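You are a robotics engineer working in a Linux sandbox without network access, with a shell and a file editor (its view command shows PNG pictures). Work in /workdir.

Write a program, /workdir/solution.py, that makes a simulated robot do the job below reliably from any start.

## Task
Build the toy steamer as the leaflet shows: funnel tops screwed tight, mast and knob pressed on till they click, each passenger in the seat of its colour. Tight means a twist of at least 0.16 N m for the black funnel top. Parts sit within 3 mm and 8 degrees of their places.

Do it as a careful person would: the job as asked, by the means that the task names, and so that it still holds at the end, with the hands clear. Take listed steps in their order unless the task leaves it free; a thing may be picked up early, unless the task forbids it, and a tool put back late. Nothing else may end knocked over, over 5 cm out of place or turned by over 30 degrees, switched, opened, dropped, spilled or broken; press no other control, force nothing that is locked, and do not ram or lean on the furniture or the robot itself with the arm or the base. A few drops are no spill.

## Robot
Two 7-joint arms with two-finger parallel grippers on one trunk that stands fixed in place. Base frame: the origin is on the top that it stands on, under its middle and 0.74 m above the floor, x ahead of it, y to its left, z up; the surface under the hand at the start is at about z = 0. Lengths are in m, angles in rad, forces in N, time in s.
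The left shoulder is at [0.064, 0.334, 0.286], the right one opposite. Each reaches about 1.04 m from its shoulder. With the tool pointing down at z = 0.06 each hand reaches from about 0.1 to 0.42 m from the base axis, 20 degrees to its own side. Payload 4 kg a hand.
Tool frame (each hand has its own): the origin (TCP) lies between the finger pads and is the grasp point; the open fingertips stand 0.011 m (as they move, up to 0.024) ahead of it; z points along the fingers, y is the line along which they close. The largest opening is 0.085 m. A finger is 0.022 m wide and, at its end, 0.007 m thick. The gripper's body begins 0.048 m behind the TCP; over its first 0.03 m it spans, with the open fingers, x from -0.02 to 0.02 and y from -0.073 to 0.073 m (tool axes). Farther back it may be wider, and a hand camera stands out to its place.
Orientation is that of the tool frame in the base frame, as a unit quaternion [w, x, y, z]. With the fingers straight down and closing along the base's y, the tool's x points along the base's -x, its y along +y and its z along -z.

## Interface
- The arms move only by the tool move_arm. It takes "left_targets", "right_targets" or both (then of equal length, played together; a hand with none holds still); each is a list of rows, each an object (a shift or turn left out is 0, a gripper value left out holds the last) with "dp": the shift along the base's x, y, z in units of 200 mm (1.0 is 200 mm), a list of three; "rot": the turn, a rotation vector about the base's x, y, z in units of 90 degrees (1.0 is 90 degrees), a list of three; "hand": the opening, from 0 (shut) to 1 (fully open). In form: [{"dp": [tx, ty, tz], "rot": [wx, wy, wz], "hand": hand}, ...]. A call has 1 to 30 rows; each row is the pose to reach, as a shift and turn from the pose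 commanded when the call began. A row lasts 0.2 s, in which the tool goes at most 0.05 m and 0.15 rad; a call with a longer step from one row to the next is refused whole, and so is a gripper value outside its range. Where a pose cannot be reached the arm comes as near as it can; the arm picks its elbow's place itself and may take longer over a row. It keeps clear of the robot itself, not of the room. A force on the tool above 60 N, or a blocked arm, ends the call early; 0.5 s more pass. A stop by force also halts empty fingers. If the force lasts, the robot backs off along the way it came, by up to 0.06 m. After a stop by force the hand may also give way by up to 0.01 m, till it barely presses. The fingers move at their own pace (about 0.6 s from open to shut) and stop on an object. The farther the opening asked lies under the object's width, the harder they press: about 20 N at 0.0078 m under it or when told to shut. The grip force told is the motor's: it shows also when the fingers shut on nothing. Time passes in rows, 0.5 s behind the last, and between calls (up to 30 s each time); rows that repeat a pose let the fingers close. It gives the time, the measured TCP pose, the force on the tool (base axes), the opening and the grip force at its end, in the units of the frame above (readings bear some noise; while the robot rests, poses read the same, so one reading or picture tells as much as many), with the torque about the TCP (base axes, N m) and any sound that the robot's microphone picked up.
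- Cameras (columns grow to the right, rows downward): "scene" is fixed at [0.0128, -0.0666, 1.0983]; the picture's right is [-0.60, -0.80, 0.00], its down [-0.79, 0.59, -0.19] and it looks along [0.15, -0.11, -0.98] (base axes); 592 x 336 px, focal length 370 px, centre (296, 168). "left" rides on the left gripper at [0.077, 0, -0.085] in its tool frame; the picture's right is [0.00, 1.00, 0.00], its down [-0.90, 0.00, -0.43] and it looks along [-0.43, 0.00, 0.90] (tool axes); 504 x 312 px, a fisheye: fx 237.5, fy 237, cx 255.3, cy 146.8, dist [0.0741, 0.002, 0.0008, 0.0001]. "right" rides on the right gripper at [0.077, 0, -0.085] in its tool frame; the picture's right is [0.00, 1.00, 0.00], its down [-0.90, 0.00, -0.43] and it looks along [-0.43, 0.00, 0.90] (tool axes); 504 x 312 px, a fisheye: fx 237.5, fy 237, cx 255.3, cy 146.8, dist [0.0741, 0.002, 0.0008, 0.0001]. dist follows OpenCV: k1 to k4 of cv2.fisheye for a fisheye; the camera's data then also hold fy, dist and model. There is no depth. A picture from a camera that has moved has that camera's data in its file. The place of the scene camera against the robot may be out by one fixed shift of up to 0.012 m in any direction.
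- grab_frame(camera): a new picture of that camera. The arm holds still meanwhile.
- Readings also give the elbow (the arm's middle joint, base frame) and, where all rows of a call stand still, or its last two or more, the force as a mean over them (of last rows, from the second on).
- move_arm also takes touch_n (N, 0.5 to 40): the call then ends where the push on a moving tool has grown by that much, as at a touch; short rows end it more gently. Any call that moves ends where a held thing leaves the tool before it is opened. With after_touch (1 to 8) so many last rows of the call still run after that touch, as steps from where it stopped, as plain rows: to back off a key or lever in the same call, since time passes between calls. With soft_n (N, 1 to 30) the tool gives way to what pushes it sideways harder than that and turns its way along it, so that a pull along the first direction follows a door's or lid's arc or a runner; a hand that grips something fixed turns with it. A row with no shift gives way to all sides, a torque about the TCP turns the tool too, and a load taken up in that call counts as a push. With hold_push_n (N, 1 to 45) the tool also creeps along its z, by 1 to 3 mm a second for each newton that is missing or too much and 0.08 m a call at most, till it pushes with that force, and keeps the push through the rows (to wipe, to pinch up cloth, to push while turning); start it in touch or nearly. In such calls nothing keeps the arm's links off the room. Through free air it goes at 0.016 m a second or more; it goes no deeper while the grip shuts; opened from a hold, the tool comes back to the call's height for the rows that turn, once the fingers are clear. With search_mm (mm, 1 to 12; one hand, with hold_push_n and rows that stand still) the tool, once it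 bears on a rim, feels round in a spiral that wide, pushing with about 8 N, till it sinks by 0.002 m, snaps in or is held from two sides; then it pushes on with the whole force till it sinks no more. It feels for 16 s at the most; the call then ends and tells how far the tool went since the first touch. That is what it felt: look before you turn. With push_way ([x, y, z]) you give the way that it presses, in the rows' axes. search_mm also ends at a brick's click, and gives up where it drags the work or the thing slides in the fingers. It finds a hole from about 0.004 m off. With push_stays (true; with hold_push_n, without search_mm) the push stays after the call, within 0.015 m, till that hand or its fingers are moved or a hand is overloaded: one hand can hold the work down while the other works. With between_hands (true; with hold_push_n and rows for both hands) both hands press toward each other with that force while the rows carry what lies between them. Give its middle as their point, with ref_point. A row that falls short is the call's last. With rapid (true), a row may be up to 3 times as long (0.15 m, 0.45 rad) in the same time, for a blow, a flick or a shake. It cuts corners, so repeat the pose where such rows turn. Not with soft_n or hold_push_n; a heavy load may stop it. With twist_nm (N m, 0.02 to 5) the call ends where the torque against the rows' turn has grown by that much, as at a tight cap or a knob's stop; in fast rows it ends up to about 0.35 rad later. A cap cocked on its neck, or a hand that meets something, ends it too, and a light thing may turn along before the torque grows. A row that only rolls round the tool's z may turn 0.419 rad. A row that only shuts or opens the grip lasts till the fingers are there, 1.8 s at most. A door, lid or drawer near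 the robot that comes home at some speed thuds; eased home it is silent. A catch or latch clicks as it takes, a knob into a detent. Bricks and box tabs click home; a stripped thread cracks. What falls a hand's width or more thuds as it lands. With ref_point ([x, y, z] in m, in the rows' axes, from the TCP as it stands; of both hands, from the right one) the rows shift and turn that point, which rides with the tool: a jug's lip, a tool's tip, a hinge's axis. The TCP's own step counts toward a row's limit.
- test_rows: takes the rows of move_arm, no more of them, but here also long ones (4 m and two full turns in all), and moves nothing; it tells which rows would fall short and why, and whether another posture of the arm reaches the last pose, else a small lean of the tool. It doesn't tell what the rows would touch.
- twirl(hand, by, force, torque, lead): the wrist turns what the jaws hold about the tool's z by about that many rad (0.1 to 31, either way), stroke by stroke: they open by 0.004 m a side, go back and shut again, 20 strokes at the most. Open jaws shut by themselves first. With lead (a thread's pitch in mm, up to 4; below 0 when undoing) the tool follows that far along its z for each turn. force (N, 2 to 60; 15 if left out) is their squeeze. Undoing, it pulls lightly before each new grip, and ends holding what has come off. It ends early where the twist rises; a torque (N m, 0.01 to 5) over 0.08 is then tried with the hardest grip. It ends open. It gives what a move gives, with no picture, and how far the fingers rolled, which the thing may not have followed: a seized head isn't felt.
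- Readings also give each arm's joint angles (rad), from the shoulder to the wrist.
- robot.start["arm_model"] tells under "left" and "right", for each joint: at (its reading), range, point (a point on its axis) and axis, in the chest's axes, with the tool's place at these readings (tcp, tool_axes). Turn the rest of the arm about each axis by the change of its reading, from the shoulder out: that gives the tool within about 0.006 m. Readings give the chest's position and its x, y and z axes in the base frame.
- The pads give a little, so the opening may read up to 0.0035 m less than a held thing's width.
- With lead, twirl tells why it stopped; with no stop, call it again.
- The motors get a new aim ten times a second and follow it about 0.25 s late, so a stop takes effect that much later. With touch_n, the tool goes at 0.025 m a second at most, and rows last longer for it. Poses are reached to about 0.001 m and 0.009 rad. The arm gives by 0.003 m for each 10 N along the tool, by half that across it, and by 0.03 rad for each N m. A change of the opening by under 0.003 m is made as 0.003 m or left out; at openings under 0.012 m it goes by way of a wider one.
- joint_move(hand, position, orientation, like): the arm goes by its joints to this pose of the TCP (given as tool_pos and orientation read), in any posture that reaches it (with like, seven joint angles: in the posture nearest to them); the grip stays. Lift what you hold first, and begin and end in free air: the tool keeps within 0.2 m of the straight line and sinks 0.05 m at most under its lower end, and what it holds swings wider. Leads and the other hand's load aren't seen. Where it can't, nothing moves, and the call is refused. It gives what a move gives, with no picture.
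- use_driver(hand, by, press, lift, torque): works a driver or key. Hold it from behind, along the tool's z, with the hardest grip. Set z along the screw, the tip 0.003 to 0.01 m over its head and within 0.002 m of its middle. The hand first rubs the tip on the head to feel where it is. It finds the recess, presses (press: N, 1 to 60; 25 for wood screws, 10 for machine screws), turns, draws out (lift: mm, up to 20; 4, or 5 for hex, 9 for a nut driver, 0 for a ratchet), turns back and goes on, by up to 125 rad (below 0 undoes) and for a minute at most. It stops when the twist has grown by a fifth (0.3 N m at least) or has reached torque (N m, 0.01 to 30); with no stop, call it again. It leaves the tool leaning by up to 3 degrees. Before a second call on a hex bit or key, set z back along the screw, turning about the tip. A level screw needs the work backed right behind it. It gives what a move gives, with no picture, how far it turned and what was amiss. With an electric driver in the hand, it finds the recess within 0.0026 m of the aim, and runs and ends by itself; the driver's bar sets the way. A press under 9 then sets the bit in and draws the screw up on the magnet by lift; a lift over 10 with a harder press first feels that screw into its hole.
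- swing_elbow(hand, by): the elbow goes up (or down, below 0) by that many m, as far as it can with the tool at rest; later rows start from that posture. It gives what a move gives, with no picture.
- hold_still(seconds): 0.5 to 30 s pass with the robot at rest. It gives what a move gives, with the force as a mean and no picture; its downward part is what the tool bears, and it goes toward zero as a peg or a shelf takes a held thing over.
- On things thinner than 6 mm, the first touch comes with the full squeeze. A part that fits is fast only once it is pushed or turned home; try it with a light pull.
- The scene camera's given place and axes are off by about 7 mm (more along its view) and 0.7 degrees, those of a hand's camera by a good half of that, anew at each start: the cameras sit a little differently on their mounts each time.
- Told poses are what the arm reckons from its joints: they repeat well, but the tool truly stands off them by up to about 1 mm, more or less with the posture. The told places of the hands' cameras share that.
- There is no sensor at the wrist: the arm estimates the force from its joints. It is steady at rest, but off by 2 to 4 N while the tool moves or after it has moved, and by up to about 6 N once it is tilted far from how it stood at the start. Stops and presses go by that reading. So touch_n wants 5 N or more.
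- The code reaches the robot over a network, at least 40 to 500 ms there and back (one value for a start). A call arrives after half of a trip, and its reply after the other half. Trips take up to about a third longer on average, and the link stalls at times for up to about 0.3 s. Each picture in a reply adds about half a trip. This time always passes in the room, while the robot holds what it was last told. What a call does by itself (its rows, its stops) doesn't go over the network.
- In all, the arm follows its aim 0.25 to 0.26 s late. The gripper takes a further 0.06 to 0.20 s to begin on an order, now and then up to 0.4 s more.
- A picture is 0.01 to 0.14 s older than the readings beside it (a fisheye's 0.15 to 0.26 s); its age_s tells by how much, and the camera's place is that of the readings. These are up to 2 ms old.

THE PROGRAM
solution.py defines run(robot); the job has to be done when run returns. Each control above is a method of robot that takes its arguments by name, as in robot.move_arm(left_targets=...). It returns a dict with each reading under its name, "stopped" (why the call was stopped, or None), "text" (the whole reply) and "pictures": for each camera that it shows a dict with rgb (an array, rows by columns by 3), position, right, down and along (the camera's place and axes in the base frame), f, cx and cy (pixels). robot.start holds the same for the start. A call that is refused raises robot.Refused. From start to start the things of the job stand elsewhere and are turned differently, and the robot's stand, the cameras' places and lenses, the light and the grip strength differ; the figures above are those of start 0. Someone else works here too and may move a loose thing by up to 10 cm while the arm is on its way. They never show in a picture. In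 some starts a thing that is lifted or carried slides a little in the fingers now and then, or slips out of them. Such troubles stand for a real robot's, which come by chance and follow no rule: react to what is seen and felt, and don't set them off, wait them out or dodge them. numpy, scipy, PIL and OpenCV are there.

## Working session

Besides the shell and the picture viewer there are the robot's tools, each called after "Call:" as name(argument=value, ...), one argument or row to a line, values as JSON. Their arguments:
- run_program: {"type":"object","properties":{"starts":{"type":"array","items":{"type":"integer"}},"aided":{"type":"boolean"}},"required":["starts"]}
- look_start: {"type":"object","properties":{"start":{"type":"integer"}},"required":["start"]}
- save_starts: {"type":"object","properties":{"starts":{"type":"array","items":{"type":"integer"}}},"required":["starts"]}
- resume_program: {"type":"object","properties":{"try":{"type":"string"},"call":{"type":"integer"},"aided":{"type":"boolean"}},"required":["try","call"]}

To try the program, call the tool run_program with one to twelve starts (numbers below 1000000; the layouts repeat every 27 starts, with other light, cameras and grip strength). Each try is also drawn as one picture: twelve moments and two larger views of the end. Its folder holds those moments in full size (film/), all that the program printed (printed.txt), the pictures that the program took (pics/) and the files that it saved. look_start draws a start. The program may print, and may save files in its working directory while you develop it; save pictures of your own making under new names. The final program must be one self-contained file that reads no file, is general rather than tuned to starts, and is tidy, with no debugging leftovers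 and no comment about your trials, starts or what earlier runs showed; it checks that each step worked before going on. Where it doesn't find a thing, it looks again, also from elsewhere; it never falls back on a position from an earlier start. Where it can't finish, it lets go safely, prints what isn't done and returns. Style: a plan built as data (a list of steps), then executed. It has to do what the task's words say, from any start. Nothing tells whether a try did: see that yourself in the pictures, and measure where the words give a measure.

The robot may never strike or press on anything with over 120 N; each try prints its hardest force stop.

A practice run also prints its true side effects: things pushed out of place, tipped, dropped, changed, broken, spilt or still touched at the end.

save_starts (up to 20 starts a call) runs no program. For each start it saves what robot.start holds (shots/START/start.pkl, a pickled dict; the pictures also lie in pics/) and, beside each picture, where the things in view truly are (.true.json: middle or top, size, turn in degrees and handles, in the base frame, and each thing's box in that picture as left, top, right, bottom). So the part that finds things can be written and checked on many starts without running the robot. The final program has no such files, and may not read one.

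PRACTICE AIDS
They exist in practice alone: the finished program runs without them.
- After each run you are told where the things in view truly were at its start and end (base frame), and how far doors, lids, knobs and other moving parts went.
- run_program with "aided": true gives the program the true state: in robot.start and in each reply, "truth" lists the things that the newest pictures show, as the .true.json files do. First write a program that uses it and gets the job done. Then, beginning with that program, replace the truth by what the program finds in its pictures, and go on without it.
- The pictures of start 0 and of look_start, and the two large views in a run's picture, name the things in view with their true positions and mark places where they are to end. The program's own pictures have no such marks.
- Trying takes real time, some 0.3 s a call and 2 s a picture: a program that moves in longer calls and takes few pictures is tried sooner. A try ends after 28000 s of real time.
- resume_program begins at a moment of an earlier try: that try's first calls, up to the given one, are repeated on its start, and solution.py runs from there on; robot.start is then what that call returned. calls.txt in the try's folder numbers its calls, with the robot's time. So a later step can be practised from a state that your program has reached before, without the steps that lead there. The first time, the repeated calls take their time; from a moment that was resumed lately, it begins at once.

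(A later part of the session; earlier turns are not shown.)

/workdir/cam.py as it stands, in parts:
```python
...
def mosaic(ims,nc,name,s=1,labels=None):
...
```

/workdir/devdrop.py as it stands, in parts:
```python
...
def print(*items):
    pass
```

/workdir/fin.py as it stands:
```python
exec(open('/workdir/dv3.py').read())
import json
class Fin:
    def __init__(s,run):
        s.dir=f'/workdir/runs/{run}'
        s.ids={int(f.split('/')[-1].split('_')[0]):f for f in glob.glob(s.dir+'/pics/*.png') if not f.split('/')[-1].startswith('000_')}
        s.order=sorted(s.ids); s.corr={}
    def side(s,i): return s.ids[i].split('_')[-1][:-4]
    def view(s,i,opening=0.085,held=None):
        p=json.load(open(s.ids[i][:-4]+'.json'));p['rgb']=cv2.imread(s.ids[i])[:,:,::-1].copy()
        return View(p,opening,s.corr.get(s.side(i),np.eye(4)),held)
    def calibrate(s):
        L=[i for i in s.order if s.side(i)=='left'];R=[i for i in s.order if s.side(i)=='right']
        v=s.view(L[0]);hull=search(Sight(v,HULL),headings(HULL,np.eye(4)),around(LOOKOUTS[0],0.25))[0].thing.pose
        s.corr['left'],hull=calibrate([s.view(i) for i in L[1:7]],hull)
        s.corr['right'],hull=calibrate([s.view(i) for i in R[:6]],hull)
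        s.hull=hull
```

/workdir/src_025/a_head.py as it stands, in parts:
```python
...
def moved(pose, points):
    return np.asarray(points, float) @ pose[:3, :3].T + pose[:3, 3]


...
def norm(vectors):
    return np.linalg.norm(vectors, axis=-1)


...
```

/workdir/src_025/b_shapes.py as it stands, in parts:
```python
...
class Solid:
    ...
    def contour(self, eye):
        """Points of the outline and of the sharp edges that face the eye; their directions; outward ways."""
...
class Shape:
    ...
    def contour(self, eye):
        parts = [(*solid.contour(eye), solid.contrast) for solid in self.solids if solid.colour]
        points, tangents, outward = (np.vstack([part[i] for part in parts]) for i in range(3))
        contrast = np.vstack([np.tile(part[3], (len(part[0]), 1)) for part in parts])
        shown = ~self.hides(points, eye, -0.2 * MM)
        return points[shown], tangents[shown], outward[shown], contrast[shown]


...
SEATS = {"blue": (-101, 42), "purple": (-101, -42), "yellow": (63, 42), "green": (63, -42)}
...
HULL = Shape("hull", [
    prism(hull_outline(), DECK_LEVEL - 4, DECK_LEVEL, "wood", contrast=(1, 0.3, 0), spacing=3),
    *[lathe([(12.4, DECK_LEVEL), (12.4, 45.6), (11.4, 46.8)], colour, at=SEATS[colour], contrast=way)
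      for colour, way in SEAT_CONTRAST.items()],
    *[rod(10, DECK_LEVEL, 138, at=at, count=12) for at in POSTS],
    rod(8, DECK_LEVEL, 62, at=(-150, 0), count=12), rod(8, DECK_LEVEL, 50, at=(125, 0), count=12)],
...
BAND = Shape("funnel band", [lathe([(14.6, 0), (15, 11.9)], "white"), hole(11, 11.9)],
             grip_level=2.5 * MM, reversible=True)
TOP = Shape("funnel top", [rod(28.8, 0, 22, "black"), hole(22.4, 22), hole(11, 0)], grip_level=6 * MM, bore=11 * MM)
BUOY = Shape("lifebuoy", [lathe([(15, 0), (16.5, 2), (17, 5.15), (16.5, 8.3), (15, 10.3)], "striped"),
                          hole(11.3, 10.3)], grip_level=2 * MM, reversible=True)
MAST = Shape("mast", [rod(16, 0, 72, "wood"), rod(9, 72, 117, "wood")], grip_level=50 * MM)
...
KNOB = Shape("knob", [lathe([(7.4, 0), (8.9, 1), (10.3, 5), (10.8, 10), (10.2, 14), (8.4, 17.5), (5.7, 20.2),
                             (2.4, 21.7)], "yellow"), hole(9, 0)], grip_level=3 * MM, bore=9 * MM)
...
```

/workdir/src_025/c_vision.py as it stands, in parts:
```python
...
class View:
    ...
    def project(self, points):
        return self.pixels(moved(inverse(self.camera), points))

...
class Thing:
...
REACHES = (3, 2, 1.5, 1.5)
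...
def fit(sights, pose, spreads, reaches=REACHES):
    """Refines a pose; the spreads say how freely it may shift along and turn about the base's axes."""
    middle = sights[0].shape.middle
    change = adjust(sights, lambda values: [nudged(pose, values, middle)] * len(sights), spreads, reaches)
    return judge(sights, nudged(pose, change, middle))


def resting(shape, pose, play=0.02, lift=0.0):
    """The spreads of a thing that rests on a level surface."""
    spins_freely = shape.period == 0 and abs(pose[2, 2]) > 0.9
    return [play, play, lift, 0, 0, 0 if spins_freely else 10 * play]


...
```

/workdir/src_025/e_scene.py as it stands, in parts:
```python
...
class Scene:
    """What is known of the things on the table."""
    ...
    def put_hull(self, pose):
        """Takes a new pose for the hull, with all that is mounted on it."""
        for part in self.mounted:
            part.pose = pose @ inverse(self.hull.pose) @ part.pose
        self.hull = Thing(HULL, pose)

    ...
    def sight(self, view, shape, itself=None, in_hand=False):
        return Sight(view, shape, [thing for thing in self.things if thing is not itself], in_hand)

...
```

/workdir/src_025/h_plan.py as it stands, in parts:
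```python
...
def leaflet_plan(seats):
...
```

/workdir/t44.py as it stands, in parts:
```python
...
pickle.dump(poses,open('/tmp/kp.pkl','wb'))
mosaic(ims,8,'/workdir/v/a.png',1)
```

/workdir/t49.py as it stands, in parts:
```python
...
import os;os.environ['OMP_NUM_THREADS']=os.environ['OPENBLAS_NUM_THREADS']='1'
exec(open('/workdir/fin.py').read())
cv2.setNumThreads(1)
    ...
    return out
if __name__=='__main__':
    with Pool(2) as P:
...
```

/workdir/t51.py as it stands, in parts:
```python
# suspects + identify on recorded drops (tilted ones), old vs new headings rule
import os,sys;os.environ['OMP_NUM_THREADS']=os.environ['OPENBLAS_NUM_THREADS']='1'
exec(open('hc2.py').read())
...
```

Call:
run_program(
  starts=[110,113,115,118,121,124,127,128,130,131,134,138],
)

```text
start 110: the program ran to its end; ended at 1288 s after 680 calls; force stops 0; side effects: none; picture: runs/025_start110/film.png
truly, at the start (base frame, m): toy steamer hull middle [0.3, -0.15, 0.069], turned -90.0 degrees; orange lifeboat middle [0.292, 0.207, 0.013], turned -90.0 degrees; orange lifeboat middle [0.292, 0.124, 0.013], turned -90.0 degrees; white saloon block middle [0.455, 0.195, 0.02], turned -90.0 degrees; blue upper deck middle [0.37, 0.195, 0.017], turned -90.0 degrees; tall wheelhouse middle [0.452, -0.423, 0.032], turned -90.0 degrees; low yellow cabin middle [0.292, 0.277, 0.019], turned -90.0 degrees; red funnel middle [0.125, 0.235, 0.017], turned 137.0 degrees; white funnel band middle [0.378, -0.423, 0.011], turned -90.0 degrees; red funnel middle [0.225, 0.195, 0.022], turned -90.0 degrees; white funnel band middle [0.304, -0.423, 0.011], turned -90.0 degrees; green lookout basket middle [0.378, -0.567, 0.013], turned -90.0 degrees; green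 peg passenger middle [0.304, -0.567, 0.03], turned -90.0 degrees; yellow peg passenger middle [0.23, -0.423, 0.03], turned -90.0 degrees; purple peg passenger middle [0.23, -0.495, 0.03], turned -90.0 degrees; blue peg passenger middle [0.23, -0.567, 0.03], turned -90.0 degrees
truly, at the end (base frame, m): toy steamer hull middle [0.3, -0.149, 0.069], turned -90.0 degrees; orange lifeboat middle [0.256, -0.131, 0.048], turned -90.0 degrees; orange lifeboat middle [0.343, -0.131, 0.048], turned -90.0 degrees; white saloon block middle [0.3, -0.131, 0.055], turned -90.0 degrees; blue upper deck middle [0.3, -0.132, 0.074], turned -90.0 degrees; tall wheelhouse middle [0.3, -0.217, 0.067], turned -90.0 degrees; low yellow cabin middle [0.3, -0.046, 0.054], turned -90.0 degrees; red funnel middle [0.299, -0.101, 0.095], turned -158.0 degrees; white funnel band middle [0.299, -0.101, 0.118], turned 22.0 degrees; red funnel middle [0.3, -0.161, 0.095], turned -105.0 degrees; green lookout basket middle [0.3, -0.274, 0.12], turned -16.0 degrees; green peg passenger middle [0.257, -0.212, 0.065], turned -90.0 degrees; yellow peg passenger middle [0.342, -0.212, 0.065], turned -105.0 degrees; purple peg passenger middle [0.256, -0.048, 0.065], turned 75.0 degrees; blue peg passenger middle [0.341, -0.047, 0.065], turned 15.0 degrees; striped lifebuoy middle [0.299, 0.002, 0.046], turned -39.0 degrees
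Trouble: the funnel band slipped out of the fingers.
The steamer is built.

start 113: the program ran to its end; ended at 1314 s after 633 calls; force stops 0; side effects: none; picture: runs/025_start113/film.png
truly, at the start (base frame, m): toy steamer hull middle [0.3, -0.1, 0.069], turned -90.0 degrees; orange lifeboat middle [0.292, 0.257, 0.013], turned -90.0 degrees; orange lifeboat middle [0.292, 0.174, 0.013], turned -90.0 degrees; white saloon block middle [0.455, 0.245, 0.02], turned -90.0 degrees; blue upper deck middle [0.37, 0.245, 0.017], turned -90.0 degrees; tall wheelhouse middle [0.452, -0.373, 0.032], turned -90.0 degrees; low yellow cabin middle [0.292, 0.327, 0.019], turned -90.0 degrees; red funnel middle [0.153, 0.358, 0.017], turned 180.0 degrees; white funnel band middle [0.378, -0.373, 0.011], turned -90.0 degrees; red funnel middle [0.225, 0.245, 0.022], turned -90.0 degrees; white funnel band middle [0.304, -0.373, 0.011], turned -90.0 degrees; green lookout basket middle [0.378, -0.517, 0.013], turned -90.0 degrees; green peg passenger middle [0.304, -0.517, 0.03], turned -90.0 degrees; yellow peg passenger middle [0.23, -0.373, 0.03], turned -90.0 degrees; purple peg passenger middle [0.23, -0.445, 0.03], turned -90.0 degrees; blue peg passenger middle [0.23, -0.517, 0.03], turned -90.0 degrees
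truly, at the end (base frame, m): toy steamer hull middle [0.299, -0.101, 0.069], turned -90.0 degrees; orange lifeboat middle [0.255, -0.083, 0.048], turned -90.0 degrees; orange lifeboat middle [0.343, -0.084, 0.048], turned -90.0 degrees; white saloon block middle [0.3, -0.083, 0.055], turned -90.0 degrees; blue upper deck middle [0.299, -0.083, 0.074], turned -90.0 degrees; tall wheelhouse middle [0.299, -0.169, 0.067], turned -91.0 degrees; low yellow cabin middle [0.3, 0.003, 0.054], turned -90.0 degrees; red funnel middle [0.3, -0.053, 0.095], turned 156.0 degrees; white funnel band middle [0.3, -0.053, 0.118], turned 20.0 degrees; red funnel middle [0.299, -0.113, 0.095], turned -159.0 degrees; green lookout basket middle [0.298, -0.225, 0.12], turned -15.0 degrees; green peg passenger middle [0.256, -0.164, 0.065], turned -75.0 degrees; yellow peg passenger middle [0.341, -0.164, 0.065], turned -105.0 degrees; purple peg passenger middle [0.257, 0.0, 0.065], turned 75.0 degrees; blue peg passenger middle [0.341, 0.0, 0.065], turned 14.0 degrees; striped lifebuoy middle [0.3, 0.051, 0.046], turned -39.0 degrees
The steamer is built.

start 115: the program ran to its end; ended at 1295 s after 667 calls; force stops 0; side effects: none; picture: runs/025_start115/film.png
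truly, at the start (base frame, m): toy steamer hull middle [0.3, -0.1, 0.069], turned -90.0 degrees; orange lifeboat middle [0.292, 0.257, 0.013], turned -90.0 degrees; orange lifeboat middle [0.292, 0.174, 0.013], turned -90.0 degrees; white saloon block middle [0.455, 0.245, 0.02], turned -90.0 degrees; blue upper deck middle [0.37, 0.245, 0.017], turned -90.0 degrees; tall wheelhouse middle [0.452, -0.373, 0.032], turned -90.0 degrees; low yellow cabin middle [0.292, 0.327, 0.019], turned -90.0 degrees; red funnel middle [0.211, 0.346, 0.022], turned 78.0 degrees; white funnel band middle [0.378, -0.373, 0.011], turned -90.0 degrees; red funnel middle [0.225, 0.245, 0.022], turned -90.0 degrees; white funnel band middle [0.304, -0.373, 0.011], turned -90.0 degrees; green lookout basket middle [0.378, -0.517, 0.013], turned -90.0 degrees; green peg passenger middle [0.304, -0.517, 0.03], turned -90.0 degrees; yellow peg passenger middle [0.23, -0.373, 0.03], turned -90.0 degrees; purple peg passenger middle [0.23, -0.445, 0.03], turned -90.0 degrees; blue peg passenger middle [0.23, -0.517, 0.03], turned -90.0 degrees
truly, at the end (base frame, m): toy steamer hull middle [0.3, -0.1, 0.069], turned -90.0 degrees; orange lifeboat middle [0.256, -0.082, 0.048], turned -90.0 degrees; orange lifeboat middle [0.344, -0.082, 0.048], turned -90.0 degrees; white saloon block middle [0.299, -0.082, 0.055], turned -90.0 degrees; blue upper deck middle [0.299, -0.082, 0.074], turned -90.0 degrees; tall wheelhouse middle [0.299, -0.168, 0.067], turned -90.0 degrees; low yellow cabin middle [0.3, 0.004, 0.054], turned -90.0 degrees; red funnel middle [0.3, -0.052, 0.095], turned 16.0 degrees; white funnel band middle [0.3, -0.052, 0.118], turned 21.0 degrees; red funnel middle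 [0.3, -0.111, 0.095], turned -157.0 degrees; green lookout basket middle [0.3, -0.224, 0.12], turned -1.0 degrees; green peg passenger middle [0.257, -0.163, 0.065], turned -75.0 degrees; yellow peg passenger middle [0.342, -0.163, 0.065], turned -105.0 degrees; purple peg passenger middle [0.257, 0.001, 0.065], turned 75.0 degrees; blue peg passenger middle [0.342, 0.001, 0.065], turned 15.0 degrees; striped lifebuoy middle [0.301, 0.052, 0.046], turned -39.0 degrees
Trouble: the lifeboat or a thing beside it has been moved.
The steamer is built.

start 118: the program ran to its end; ended at 1486 s after 697 calls; force stops 0; side effects: none; picture: runs/025_start118/film.png
truly, at the start (base frame, m): toy steamer hull middle [0.3, -0.15, 0.069], turned -90.0 degrees; orange lifeboat middle [0.292, 0.207, 0.013], turned -90.0 degrees; orange lifeboat middle [0.292, 0.124, 0.013], turned -90.0 degrees; white saloon block middle [0.455, 0.195, 0.02], turned -90.0 degrees; blue upper deck middle [0.37, 0.195, 0.017], turned -90.0 degrees; tall wheelhouse middle [0.452, -0.423, 0.032], turned -90.0 degrees; low yellow cabin middle [0.292, 0.277, 0.019], turned -90.0 degrees; red funnel middle [0.026, 0.191, 0.017], turned -72.0 degrees; white funnel band middle [0.378, -0.423, 0.011], turned -90.0 degrees; red funnel middle [0.225, 0.195, 0.022], turned -90.0 degrees; white funnel band middle [0.304, -0.423, 0.011], turned -90.0 degrees; green lookout basket middle [0.378, -0.567, 0.013], turned -90.0 degrees; green peg passenger middle [0.304, -0.567, 0.03], turned -90.0 degrees; yellow peg passenger middle [0.23, -0.423, 0.03], turned -90.0 degrees; purple peg passenger middle [0.23, -0.495, 0.03], turned -90.0 degrees; blue peg passenger middle [0.23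, -0.567, 0.03], turned -90.0 degrees
truly, at the end (base frame, m): toy steamer hull middle [0.299, -0.15, 0.069], turned -89.0 degrees; orange lifeboat middle [0.255, -0.132, 0.048], turned -89.0 degrees; orange lifeboat middle [0.343, -0.132, 0.048], turned -90.0 degrees; white saloon block middle [0.299, -0.132, 0.055], turned -89.0 degrees; blue upper deck middle [0.299, -0.132, 0.074], turned -90.0 degrees; tall wheelhouse middle [0.299, -0.218, 0.067], turned -90.0 degrees; low yellow cabin middle [0.298, -0.046, 0.054], turned -90.0 degrees; red funnel middle [0.298, -0.102, 0.095], turned -13.0 degrees; white funnel band middle [0.299, -0.102, 0.118], turned 20.0 degrees; red funnel middle [0.299, -0.161, 0.095], turned -106.0 degrees; white funnel band middle [0.298, -0.162, 0.118], turned 5.0 degrees; green lookout basket middle [0.3, -0.274, 0.12], turned -16.0 degrees; green peg passenger middle [0.257, -0.213, 0.065], turned -89.0 degrees; yellow peg passenger middle [0.341, -0.212, 0.065], turned -104.0 degrees; purple peg passenger middle [0.255, -0.049, 0.065], turned 75.0 degrees; blue peg passenger middle [0.34, -0.048, 0.065], turned 15.0 degrees
The steamer is built.

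start 121: the program ran to its end; ended at 1218 s after 662 calls; force stops 0; side effects: none; picture: runs/025_start121/film.png
truly, at the start (base frame, m): toy steamer hull middle [0.313, -0.162, 0.069], turned -92.0 degrees; orange lifeboat middle [0.292, 0.207, 0.013], turned -90.0 degrees; orange lifeboat middle [0.292, 0.124, 0.013], turned -90.0 degrees; white saloon block middle [0.455, 0.195, 0.02], turned -90.0 degrees; blue upper deck middle [0.37, 0.195, 0.017], turned -90.0 degrees; tall wheelhouse middle [0.452, -0.423, 0.032], turned -90.0 degrees; low yellow cabin middle [0.292, 0.277, 0.019], turned -90.0 degrees; red funnel middle [0.205, 0.278, 0.022], turned -88.0 degrees; white funnel band middle [0.378, -0.423, 0.011], turned -90.0 degrees; red funnel middle [0.225, 0.195, 0.022], turned -90.0 degrees; white funnel band middle [0.304, -0.423, 0.011], turned -90.0 degrees; green lookout basket middle [0.378, -0.567, 0.013], turned -90.0 degrees; green peg passenger middle [0.304, -0.567, 0.03], turned -90.0 degrees; yellow peg passenger middle [0.23, -0.423, 0.03], turned -90.0 degrees; purple peg passenger middle [0.23, -0.495, 0.03], turned -90.0 degrees; blue peg passenger middle [0.23, -0.567, 0.03], turned -90.0 degrees
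truly, at the end (base frame, m): toy steamer hull middle [0.312, -0.161, 0.069], turned -92.0 degrees; orange lifeboat middle [0.27, -0.141, 0.048], turned -92.0 degrees; orange lifeboat middle [0.357, -0.144, 0.048], turned -92.0 degrees; white saloon block middle [0.313, -0.144, 0.055], turned -92.0 degrees; blue upper deck middle [0.313, -0.144, 0.074], turned -92.0 degrees; tall wheelhouse middle [0.31, -0.229, 0.067], turned -92.0 degrees; low yellow cabin middle [0.317, -0.058, 0.054], turned -92.0 degrees; red funnel middle [0.315, -0.113, 0.095], turned -159.0 degrees; white funnel band middle [0.315, -0.113, 0.118], turned 19.0 degrees; red funnel middle [0.312, -0.172, 0.095], turned -107.0 degrees; white funnel band middle [0.312, -0.173, 0.118], turned 4.0 degrees; green lookout basket middle [0.308, -0.286, 0.12], turned -18.0 degrees; green peg passenger middle [0.268, -0.223, 0.065], turned 178.0 degrees; yellow peg passenger middle [0.352, -0.225, 0.065], turned -107.0 degrees; purple peg passenger middle [0.274, -0.058, 0.065], turned 73.0 degrees; blue peg passenger middle [0.359, -0.062, 0.065], turned 13.0 degrees
Trouble: the lifeboat or a thing beside it has been moved.
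The steamer is built.

start 124: the program ran to its end; ended at 1311 s after 657 calls; force stops 0; side effects: none; picture: runs/025_start124/film.png
truly, at the start (base frame, m): toy steamer hull middle [0.3, -0.15, 0.069], turned -90.0 degrees; orange lifeboat middle [0.292, 0.207, 0.013], turned -90.0 degrees; orange lifeboat middle [0.292, 0.124, 0.013], turned -90.0 degrees; white saloon block middle [0.455, 0.195, 0.02], turned -90.0 degrees; blue upper deck middle [0.37, 0.195, 0.017], turned -90.0 degrees; tall wheelhouse middle [0.452, -0.423, 0.032], turned -90.0 degrees; low yellow cabin middle [0.292, 0.277, 0.019], turned -90.0 degrees; red funnel middle [0.225, 0.267, 0.022], turned -90.0 degrees; white funnel band middle [0.378, -0.423, 0.011], turned -90.0 degrees; red funnel middle [0.225, 0.195, 0.022], turned -90.0 degrees; white funnel band middle [0.304, -0.423, 0.011], turned -90.0 degrees; green lookout basket middle [0.378, -0.567, 0.013], turned -90.0 degrees; green peg passenger middle [0.304, -0.567, 0.03], turned -90.0 degrees; yellow peg passenger middle [0.23, -0.423, 0.03], turned -90.0 degrees; purple peg passenger middle [0.23, -0.495, 0.03], turned -90.0 degrees; blue peg passenger middle [0.23, -0.567, 0.03], turned -90.0 degrees
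truly, at the end (base frame, m): toy steamer hull middle [0.3, -0.15, 0.069], turned -90.0 degrees; orange lifeboat middle [0.256, -0.133, 0.048], turned -90.0 degrees; orange lifeboat middle [0.343, -0.132, 0.048], turned -90.0 degrees; white saloon block middle [0.3, -0.133, 0.055], turned -89.0 degrees; blue upper deck middle [0.299, -0.133, 0.074], turned -89.0 degrees; tall wheelhouse middle [0.3, -0.219, 0.067], turned -90.0 degrees; low yellow cabin middle [0.299, -0.047, 0.054], turned -90.0 degrees; red funnel middle [0.299, -0.102, 0.095], turned -129.0 degrees; white funnel band middle [0.299, -0.103, 0.118], turned 21.0 degrees; red funnel middle [0.3, -0.163, 0.095], turned -105.0 degrees; white funnel band middle [0.3, -0.162, 0.118], turned 7.0 degrees; green lookout basket middle [0.301, -0.275, 0.12], turned -15.0 degrees; green peg passenger middle [0.257, -0.214, 0.065], turned -89.0 degrees; yellow peg passenger middle [0.342, -0.213, 0.065], turned -105.0 degrees; purple peg passenger middle [0.257, -0.05, 0.065], turned 75.0 degrees; blue peg passenger middle [0.341, -0.05, 0.065], turned 15.0 degrees
The steamer is built.

start 127: the program ran to its end; ended at 1537 s after 693 calls; force stops 0; side effects: none; picture: runs/025_start127/film.png
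truly, at the start (base frame, m): toy steamer hull middle [0.309, -0.177, 0.069], turned -90.0 degrees; orange lifeboat middle [0.292, 0.207, 0.013], turned -90.0 degrees; orange lifeboat middle [0.292, 0.124, 0.013], turned -90.0 degrees; white saloon block middle [0.455, 0.195, 0.02], turned -90.0 degrees; blue upper deck middle [0.37, 0.195, 0.017], turned -90.0 degrees; tall wheelhouse middle [0.452, -0.423, 0.032], turned -90.0 degrees; low yellow cabin middle [0.292, 0.277, 0.019], turned -90.0 degrees; red funnel middle [0.15, 0.308, 0.017], turned -70.0 degrees; white funnel band middle [0.378, -0.423, 0.011], turned -90.0 degrees; red funnel middle [0.225, 0.195, 0.022], turned -90.0 degrees; white funnel band middle [0.304, -0.423, 0.011], turned -90.0 degrees; green lookout basket middle [0.378, -0.567, 0.013], turned -90.0 degrees; green peg passenger middle [0.304, -0.567, 0.03], turned -90.0 degrees; yellow peg passenger middle [0.23, -0.423, 0.03], turned -90.0 degrees; purple peg passenger middle [0.23, -0.495, 0.03], turned -90.0 degrees; blue peg passenger middle [0.23, -0.567, 0.03], turned -90.0 degrees
truly, at the end (base frame, m): toy steamer hull middle [0.308, -0.177, 0.069], turned -90.0 degrees; orange lifeboat middle [0.265, -0.159, 0.048], turned -90.0 degrees; orange lifeboat middle [0.352, -0.159, 0.048], turned -90.0 degrees; white saloon block middle [0.309, -0.16, 0.055], turned -90.0 degrees; blue upper deck middle [0.309, -0.16, 0.074], turned -90.0 degrees; tall wheelhouse middle [0.309, -0.245, 0.067], turned -90.0 degrees; low yellow cabin middle [0.309, -0.073, 0.054], turned -90.0 degrees; red funnel middle [0.309, -0.129, 0.095], turned -57.0 degrees; white funnel band middle [0.309, -0.13, 0.118], turned 17.0 degrees; red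 funnel middle [0.309, -0.189, 0.095], turned -106.0 degrees; green lookout basket middle [0.309, -0.302, 0.12], turned -31.0 degrees; green peg passenger middle [0.266, -0.24, 0.065], turned -180.0 degrees; yellow peg passenger middle [0.351, -0.24, 0.065], turned -105.0 degrees; purple peg passenger middle [0.267, -0.077, 0.065], turned 75.0 degrees; blue peg passenger middle [0.35, -0.077, 0.065], turned 15.0 degrees; striped lifebuoy middle [0.308, -0.026, 0.046], turned -39.0 degrees
The steamer is built.

start 128: the program ran to its end; ended at 1500 s after 665 calls; force stops 0; side effects: none; picture: runs/025_start128/film.png
truly, at the start (base frame, m): toy steamer hull middle [0.3, -0.15, 0.069], turned -90.0 degrees; orange lifeboat middle [0.292, 0.207, 0.013], turned -90.0 degrees; orange lifeboat middle [0.292, 0.124, 0.013], turned -90.0 degrees; white saloon block middle [0.455, 0.195, 0.02], turned -90.0 degrees; blue upper deck middle [0.37, 0.195, 0.017], turned -90.0 degrees; tall wheelhouse middle [0.452, -0.423, 0.032], turned -90.0 degrees; low yellow cabin middle [0.292, 0.277, 0.019], turned -90.0 degrees; red funnel middle [0.071, 0.22, 0.017], turned -157.0 degrees; white funnel band middle [0.378, -0.423, 0.011], turned -90.0 degrees; red funnel middle [0.225, 0.195, 0.022], turned -90.0 degrees; white funnel band middle [0.304, -0.423, 0.011], turned -90.0 degrees; green lookout basket middle [0.378, -0.567, 0.013], turned -90.0 degrees; green peg passenger middle [0.304, -0.567, 0.03], turned -90.0 degrees; yellow peg passenger middle [0.23, -0.423, 0.03], turned -90.0 degrees; purple peg passenger middle [0.23, -0.495, 0.03], turned -90.0 degrees; blue peg passenger middle [0.23, -0.567, 0.03], turned -90.0 degrees
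truly, at the end (base frame, m): toy steamer hull middle [0.299, -0.15, 0.069], turned -90.0 degrees; orange lifeboat middle [0.256, -0.131, 0.048], turned -90.0 degrees; orange lifeboat middle [0.343, -0.132, 0.048], turned -90.0 degrees; white saloon block middle [0.299, -0.132, 0.055], turned -90.0 degrees; blue upper deck middle [0.299, -0.132, 0.074], turned -90.0 degrees; tall wheelhouse middle [0.299, -0.218, 0.067], turned -90.0 degrees; low yellow cabin middle [0.299, -0.046, 0.054], turned -90.0 degrees; red funnel middle [0.298, -0.102, 0.095], turned -81.0 degrees; white funnel band middle [0.299, -0.102, 0.118], turned 23.0 degrees; red funnel middle [0.299, -0.161, 0.095], turned -106.0 degrees; green lookout basket middle [0.299, -0.275, 0.12], turned -16.0 degrees; green peg passenger middle [0.257, -0.213, 0.065], turned -90.0 degrees; yellow peg passenger middle [0.341, -0.213, 0.065], turned -105.0 degrees; purple peg passenger middle [0.257, -0.049, 0.065], turned 75.0 degrees; blue peg passenger middle [0.341, -0.049, 0.065], turned 15.0 degrees; striped lifebuoy middle [0.299, 0.0, 0.046], turned -39.0 degrees
The steamer is built.

start 130: the program ran to its end; ended at 1222 s after 662 calls; force stops 0; side effects: none; picture: runs/025_start130/film.png
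truly, at the start (base frame, m): toy steamer hull middle [0.3, -0.15, 0.069], turned -90.0 degrees; orange lifeboat middle [0.292, 0.207, 0.013], turned -90.0 degrees; orange lifeboat middle [0.292, 0.124, 0.013], turned -90.0 degrees; white saloon block middle [0.455, 0.195, 0.02], turned -90.0 degrees; blue upper deck middle [0.37, 0.195, 0.017], turned -90.0 degrees; tall wheelhouse middle [0.452, -0.423, 0.032], turned -90.0 degrees; low yellow cabin middle [0.292, 0.277, 0.019], turned -90.0 degrees; red funnel middle [0.213, 0.294, 0.022], turned -148.0 degrees; white funnel band middle [0.378, -0.423, 0.011], turned -90.0 degrees; red funnel middle [0.225, 0.195, 0.022], turned -90.0 degrees; white funnel band middle [0.304, -0.423, 0.011], turned -90.0 degrees; green lookout basket middle [0.378, -0.567, 0.013], turned -90.0 degrees; green peg passenger middle [0.304, -0.567, 0.03], turned -90.0 degrees; yellow peg passenger middle [0.23, -0.423, 0.03], turned -90.0 degrees; purple peg passenger middle [0.23, -0.495, 0.03], turned -90.0 degrees; blue peg passenger middle [0.23, -0.567, 0.03], turned -90.0 degrees
truly, at the end (base frame, m): toy steamer hull middle [0.299, -0.15, 0.069], turned -89.0 degrees; orange lifeboat middle [0.255, -0.132, 0.048], turned -89.0 degrees; orange lifeboat middle [0.343, -0.132, 0.048], turned -89.0 degrees; white saloon block middle [0.298, -0.132, 0.055], turned -89.0 degrees; blue upper deck middle [0.299, -0.132, 0.074], turned -90.0 degrees; tall wheelhouse middle [0.299, -0.218, 0.067], turned -89.0 degrees; low yellow cabin middle [0.297, -0.046, 0.054], turned -90.0 degrees; red funnel middle [0.298, -0.101, 0.095], turned 168.0 degrees; white funnel band middle [0.298, -0.101, 0.118], turned 22.0 degrees; red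 funnel middle [0.299, -0.161, 0.095], turned -104.0 degrees; green lookout basket middle [0.3, -0.274, 0.12], turned -16.0 degrees; green peg passenger middle [0.257, -0.213, 0.065], turned -89.0 degrees; yellow peg passenger middle [0.342, -0.212, 0.065], turned -105.0 degrees; purple peg passenger middle [0.255, -0.05, 0.065], turned 76.0 degrees; blue peg passenger middle [0.339, -0.048, 0.065], turned 15.0 degrees; striped lifebuoy middle [0.298, 0.001, 0.046], turned -38.0 degrees
The steamer is built.

start 131: the program ran to its end; ended at 1280 s after 627 calls; force stops 0; side effects: none; picture: runs/025_start131/film.png
truly, at the start (base frame, m): toy steamer hull middle [0.3, -0.1, 0.069], turned -90.0 degrees; orange lifeboat middle [0.292, 0.257, 0.013], turned -90.0 degrees; orange lifeboat middle [0.292, 0.174, 0.013], turned -90.0 degrees; white saloon block middle [0.455, 0.245, 0.02], turned -90.0 degrees; blue upper deck middle [0.37, 0.245, 0.017], turned -90.0 degrees; tall wheelhouse middle [0.452, -0.373, 0.032], turned -90.0 degrees; low yellow cabin middle [0.292, 0.327, 0.019], turned -90.0 degrees; red funnel middle [0.225, 0.317, 0.022], turned -90.0 degrees; white funnel band middle [0.378, -0.373, 0.011], turned -90.0 degrees; red funnel middle [0.225, 0.245, 0.022], turned -90.0 degrees; white funnel band middle [0.304, -0.373, 0.011], turned -90.0 degrees; green lookout basket middle [0.378, -0.517, 0.013], turned -90.0 degrees; green peg passenger middle [0.304, -0.517, 0.03], turned -90.0 degrees; yellow peg passenger middle [0.23, -0.373, 0.03], turned -90.0 degrees; purple peg passenger middle [0.23, -0.445, 0.03], turned -90.0 degrees; blue peg passenger middle [0.23, -0.517, 0.03], turned -90.0 degrees
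truly, at the end (base frame, m): toy steamer hull middle [0.299, -0.1, 0.069], turned -90.0 degrees; orange lifeboat middle [0.255, -0.081, 0.048], turned -90.0 degrees; orange lifeboat middle [0.342, -0.082, 0.048], turned -90.0 degrees; white saloon block middle [0.299, -0.082, 0.055], turned -90.0 degrees; blue upper deck middle [0.299, -0.082, 0.074], turned -90.0 degrees; tall wheelhouse middle [0.298, -0.168, 0.067], turned -90.0 degrees; low yellow cabin middle [0.299, 0.005, 0.054], turned -90.0 degrees; red funnel middle [0.3, -0.052, 0.095], turned -150.0 degrees; white funnel band middle [0.299, -0.052, 0.118], turned 22.0 degrees; red funnel middle [0.299, -0.112, 0.095], turned -159.0 degrees; green lookout basket middle [0.299, -0.224, 0.12], turned -1.0 degrees; green peg passenger middle [0.256, -0.163, 0.065], turned -75.0 degrees; yellow peg passenger middle [0.341, -0.163, 0.065], turned -105.0 degrees; purple peg passenger middle [0.256, 0.001, 0.065], turned 75.0 degrees; blue peg passenger middle [0.341, 0.001, 0.065], turned 14.0 degrees; striped lifebuoy middle [0.299, 0.052, 0.046], turned -38.0 degrees
The steamer is built.

start 134: the program ran to its end; ended at 1323 s after 651 calls; force stops 0; side effects: none; picture: runs/025_start134/film.png
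truly, at the start (base frame, m): toy steamer hull middle [0.3, -0.15, 0.069], turned -90.0 degrees; orange lifeboat middle [0.292, 0.207, 0.013], turned -90.0 degrees; orange lifeboat middle [0.292, 0.124, 0.013], turned -90.0 degrees; white saloon block middle [0.455, 0.195, 0.02], turned -90.0 degrees; blue upper deck middle [0.37, 0.195, 0.017], turned -90.0 degrees; tall wheelhouse middle [0.452, -0.423, 0.032], turned -90.0 degrees; low yellow cabin middle [0.292, 0.277, 0.019], turned -90.0 degrees; red funnel middle [0.225, 0.267, 0.022], turned -90.0 degrees; white funnel band middle [0.378, -0.423, 0.011], turned -90.0 degrees; red funnel middle [0.225, 0.195, 0.022], turned -90.0 degrees; white funnel band middle [0.304, -0.423, 0.011], turned -90.0 degrees; green lookout basket middle [0.378, -0.567, 0.013], turned -90.0 degrees; green peg passenger middle [0.304, -0.567, 0.03], turned -90.0 degrees; yellow peg passenger middle [0.23, -0.423, 0.03], turned -90.0 degrees; purple peg passenger middle [0.23, -0.495, 0.03], turned -90.0 degrees; blue peg passenger middle [0.23, -0.567, 0.03], turned -90.0 degrees
truly, at the end (base frame, m): toy steamer hull middle [0.299, -0.151, 0.069], turned -90.0 degrees; orange lifeboat middle [0.256, -0.132, 0.048], turned -90.0 degrees; orange lifeboat middle [0.344, -0.132, 0.048], turned -90.0 degrees; white saloon block middle [0.3, -0.133, 0.055], turned -90.0 degrees; blue upper deck middle [0.3, -0.133, 0.074], turned -89.0 degrees; tall wheelhouse middle [0.299, -0.219, 0.067], turned -90.0 degrees; low yellow cabin middle [0.3, -0.047, 0.054], turned -90.0 degrees; red funnel middle [0.3, -0.102, 0.095], turned -149.0 degrees; white funnel band middle [0.299, -0.102, 0.118], turned 21.0 degrees; red funnel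 middle [0.3, -0.162, 0.095], turned -105.0 degrees; green lookout basket middle [0.3, -0.276, 0.12], turned -15.0 degrees; green peg passenger middle [0.258, -0.214, 0.065], turned -90.0 degrees; yellow peg passenger middle [0.342, -0.213, 0.065], turned -105.0 degrees; purple peg passenger middle [0.257, -0.051, 0.065], turned 75.0 degrees; blue peg passenger middle [0.341, -0.05, 0.065], turned 15.0 degrees; striped lifebuoy middle [0.3, 0.0, 0.046], turned -36.0 degrees
The steamer is built.

start 138: the program ran to its end; ended at 1495 s after 668 calls; force stops 0; side effects: none; picture: runs/025_start138/film.png
truly, at the start (base frame, m): toy steamer hull middle [0.3, -0.2, 0.069], turned -90.0 degrees; orange lifeboat middle [0.292, 0.157, 0.013], turned -90.0 degrees; orange lifeboat middle [0.292, 0.074, 0.013], turned -90.0 degrees; white saloon block middle [0.455, 0.145, 0.02], turned -90.0 degrees; blue upper deck middle [0.37, 0.145, 0.017], turned -90.0 degrees; tall wheelhouse middle [0.452, -0.473, 0.032], turned -90.0 degrees; low yellow cabin middle [0.292, 0.227, 0.019], turned -90.0 degrees; red funnel middle [0.099, 0.221, 0.017], turned -153.0 degrees; white funnel band middle [0.378, -0.473, 0.011], turned -90.0 degrees; red funnel middle [0.225, 0.145, 0.022], turned -90.0 degrees; white funnel band middle [0.304, -0.473, 0.011], turned -90.0 degrees; green lookout basket middle [0.378, -0.617, 0.013], turned -90.0 degrees; green peg passenger middle [0.304, -0.617, 0.03], turned -90.0 degrees; yellow peg passenger middle [0.23, -0.473, 0.03], turned -90.0 degrees; purple peg passenger middle [0.23, -0.545, 0.03], turned -90.0 degrees; blue peg passenger middle [0.23, -0.617, 0.03], turned -90.0 degrees
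truly, at the end (base frame, m): toy steamer hull middle [0.3, -0.2, 0.069], turned -90.0 degrees; orange lifeboat middle [0.256, -0.182, 0.048], turned -90.0 degrees; orange lifeboat middle [0.343, -0.182, 0.048], turned -90.0 degrees; white saloon block middle [0.3, -0.183, 0.055], turned -90.0 degrees; blue upper deck middle [0.3, -0.183, 0.074], turned -90.0 degrees; tall wheelhouse middle [0.3, -0.269, 0.067], turned -90.0 degrees; low yellow cabin middle [0.299, -0.096, 0.054], turned -90.0 degrees; red funnel middle [0.299, -0.152, 0.095], turned -78.0 degrees; white funnel band middle [0.299, -0.153, 0.118], turned 6.0 degrees; red funnel middle [0.3, -0.212, 0.095], turned -105.0 degrees; white funnel band middle [0.299, -0.213, 0.118], turned 7.0 degrees; green lookout basket middle [0.3, -0.325, 0.12], turned -31.0 degrees; green peg passenger middle [0.257, -0.263, 0.065], turned -89.0 degrees; yellow peg passenger middle [0.342, -0.263, 0.065], turned -105.0 degrees; purple peg passenger middle [0.257, -0.1, 0.065], turned 165.0 degrees; blue peg passenger middle [0.341, -0.1, 0.065], turned 15.0 degrees
Trouble: the lifeboat or a thing beside it has been moved.
The steamer is built.
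```

```bash
cd /workdir; cmp solution.py sol_025.py && cmp solution.py runs/025_start110/solution.py && echo same; ls runs/025_start110/film; python -c "
from PIL import Image;import glob
print(Image.open('runs/025_start110/film.png').size,[Image.open(f).size for f in sorted(glob.glob('runs/025_start110/film/*.png'))])"; for r in runs/025_*; do echo "$r twirls $(grep -c twirl $r/calls.txt) | $(tr '\n' ' ' < $r/printed.txt)"; done
```

```text
same
00_0s.png
01_47s.png
02_74s.png
03_122s.png
04_204s.png
05_285s.png
06_356s.png
07_502s.png
08_749s.png
09_1013s.png
10_1124s.png
11_1288s.png
(1280, 1000) [(640, 400), (640, 400), (640, 400), (640, 400), (640, 400), (640, 400), (640, 400), (640, 400), (640, 400), (640, 400), (640, 400), (640, 400)]
runs/025_start110 twirls 6 | Trouble: the funnel band slipped out of the fingers. The steamer is built. 
runs/025_start113 twirls 6 | The steamer is built. 
runs/025_start115 twirls 6 | Trouble: the lifeboat or a thing beside it has been moved. The steamer is built. 
runs/025_start118 twirls 8 | The steamer is built. 
runs/025_start121 twirls 6 | Trouble: the lifeboat or a thing beside it has been moved. The steamer is built. 
runs/025_start124 twirls 6 | The steamer is built. 
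runs/025_start127 twirls 8 | The steamer is built. 
runs/025_start128 twirls 6 | The steamer is built. 
runs/025_start130 twirls 6 | The steamer is built. 
runs/025_start131 twirls 6 | The steamer is built. 
runs/025_start134 twirls 6 | The steamer is built. 
runs/025_start138 twirls 6 | Trouble: the lifeboat or a thing beside it has been moved. The steamer is built. 
```

View /workdir/runs/025_start110/film.png

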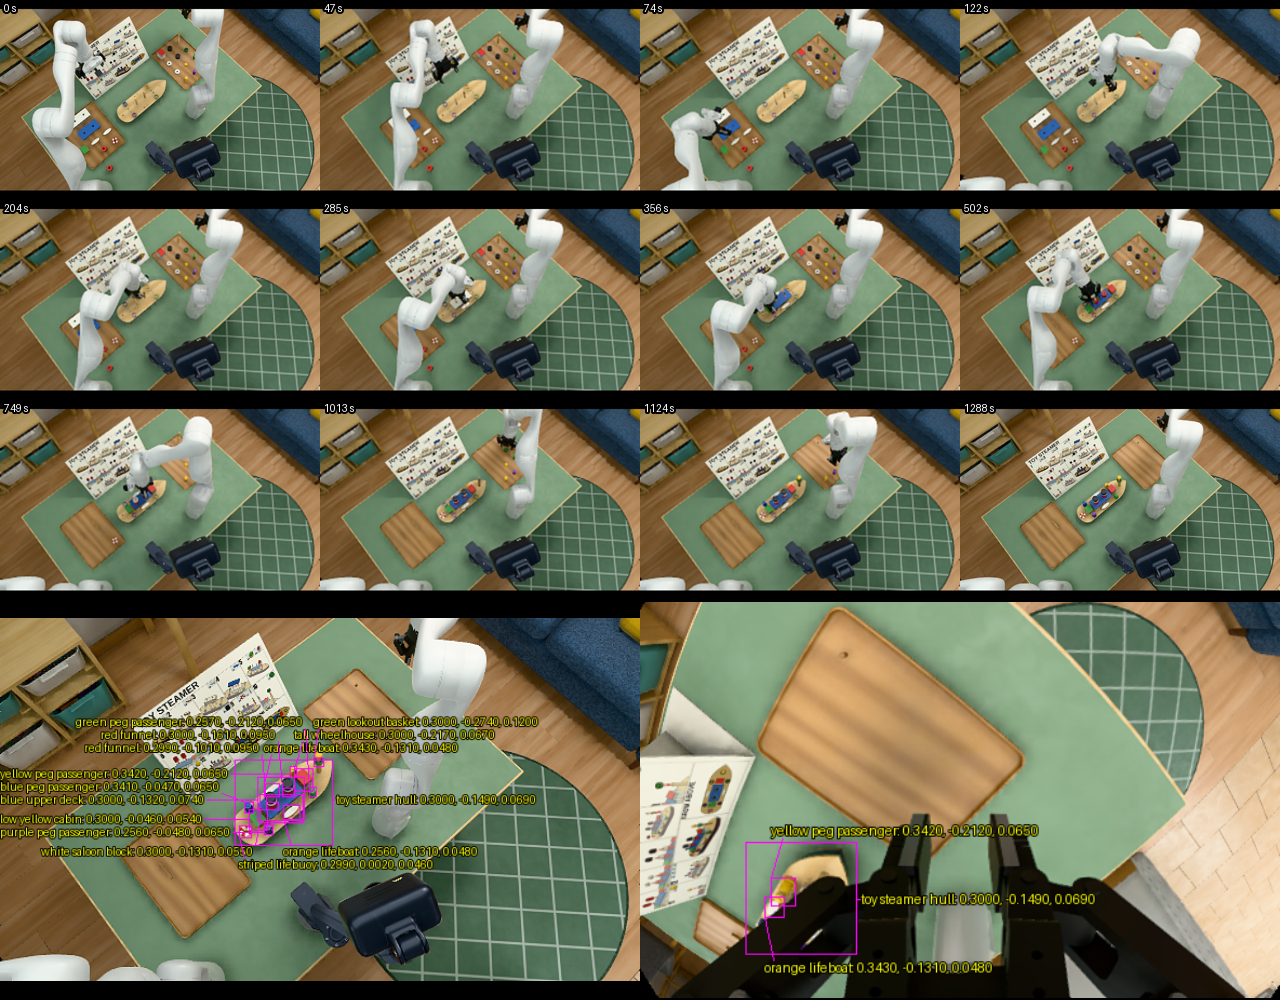

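```bash
cd /workdir && cat > t54.py <<'EOF'
# end-state check of final-build runs: fit the unlisted parts in the last hand-camera views
import os;os.environ['OMP_NUM_THREADS']=os.environ['OPENBLAS_NUM_THREADS']='1'
exec(open('/workdir/fin.py').read())
cv2.setNumThreads(1)
from multiprocessing import Pool
def one(run):
    F=Fin(run);F.calibrate();plan=leaflet_plan(SEATS)
    S=Scene([(0.064,0.334),(0.064,-0.334)],[]);S.hull=Thing(HULL,F.hull);S.mounted=[Thing(s.part,F.hull@s.seat) for s in plan]
    vs=[F.view(i,0.03) for i in F.order[-22:]]
    m=fit([S.sight(v,HULL,S.hull) for v in vs[-12:]],F.hull,resting(HULL,F.hull));S.put_hull(m.thing.pose)
    out=[]
    for st,t in zip(plan,S.mounted):
        if st.part not in (BAND,TOP,BUOY,MAST,KNOB): continue
        ss=[s for s in (S.sight(v,t.shape,t) for v in vs) if s.contour(t.pose)[-1]>0.35]
        if not ss: out.append(f'{t.shape.name[-4:]} unseen');continue
        m=fit(ss,t.pose,[.003,.003,.005,0,0,0],(5,4,*REACHES));d=(m.thing.pose-t.pose)[:3,3]*1000
        out.append(f'{t.shape.name[-4:]} xy{norm(d[:2]):.1f} z{d[2]:+.1f} e{m.on_edges:.1f}')
    pts=np.vstack([moved(t.pose,t.shape.corners) for t in S.mounted if t.shape in (KNOB,TOP,BUOY,MAST,BAND)])
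    def merit(v):
        side=np.mean([S.sight(v,t.shape,t).contour(t.pose)[-1] for t in S.mounted if t.shape in (KNOB,TOP,BUOY,MAST,BAND)])
        return side
    v=max(vs,key=merit);px=v.project(pts);c=(px.min(0)+px.max(0))/2;half=np.ptp(px,axis=0).max()/2+22;N=400;s=N/(2*half)
    im=cv2.warpAffine(v.rgb,np.array([[s,0,N/2-s*c[0]],[0,s,N/2-s*c[1]]]),(N,N),flags=cv2.INTER_CUBIC).clip(0,255).astype(np.uint8)
    return run,out,im
if __name__=='__main__':
    with Pool(2) as P: res=P.map(one,[r.split('/')[-1] for r in sorted(glob.glob('runs/025_*'))])
    for run,out,_ in res: print(run[9:],' | '.join(out))
    mosaic([r[2] for r in res],4,'/workdir/v/a.png',1,labels=[r[0][9:] for r in res])
EOF
time timeout 560 python t54.py
```

```text
110 band unseen | band unseen |  top unseen |  top xy1.5 z+0.5 e0.8 | buoy xy2.1 z+0.2 e0.8 | mast unseen | knob unseen
113 band unseen | band unseen |  top xy0.4 z-0.7 e0.7 |  top xy2.1 z-1.9 e0.8 | buoy xy2.2 z+0.4 e0.7 | mast xy1.0 z+0.1 e0.9 | knob xy0.9 z-0.3 e0.9
115 band unseen | band unseen |  top xy0.2 z-0.5 e0.8 |  top xy0.8 z-1.1 e0.9 | buoy xy2.3 z+0.2 e0.7 | mast xy1.0 z-0.0 e1.0 | knob xy0.2 z-0.6 e0.9
118 band unseen | band unseen |  top unseen |  top xy0.7 z+0.2 e0.8 | buoy xy1.4 z+0.1 e0.8 | mast unseen | knob xy3.0 z-0.5 e0.9
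121 band unseen | band unseen |  top unseen |  top unseen | buoy xy2.7 z-0.1 e0.8 | mast xy1.8 z-0.0 e0.8 | knob xy1.4 z-0.5 e1.0
124 band unseen | band unseen |  top unseen |  top xy2.0 z+0.8 e0.9 | buoy xy0.8 z-0.3 e0.7 | mast unseen | knob xy2.6 z-0.0 e0.7
127 band unseen | band unseen |  top unseen |  top unseen | buoy xy1.9 z-0.4 e0.7 | mast xy3.8 z+0.0 e0.8 | knob xy2.7 z-1.5 e1.0
128 band unseen | band unseen |  top unseen |  top xy1.8 z+0.6 e0.8 | buoy xy0.3 z-0.1 e0.8 | mast unseen | knob unseen
130 band unseen | band unseen |  top unseen |  top xy0.6 z-0.7 e0.8 | buoy xy1.3 z+0.2 e0.7 | mast unseen | knob xy1.9 z-1.3 e1.0
131 band unseen | band unseen |  top xy0.4 z-0.2 e0.7 |  top xy0.5 z-0.1 e0.8 | buoy xy1.3 z+0.5 e0.7 | mast unseen | knob xy1.0 z-1.3 e0.8
134 band unseen | band unseen |  top unseen |  top xy0.4 z-0.2 e0.8 | buoy xy2.0 z+0.2 e0.7 | mast unseen | knob unseen
138 band unseen | band unseen |  top unseen |  top xy2.9 z+1.1 e0.7 | buoy xy1.0 z-0.7 e0.7 | mast unseen | knob unseen
real	0m42.509s
user	1m20.228s
sys	0m0.998s
```

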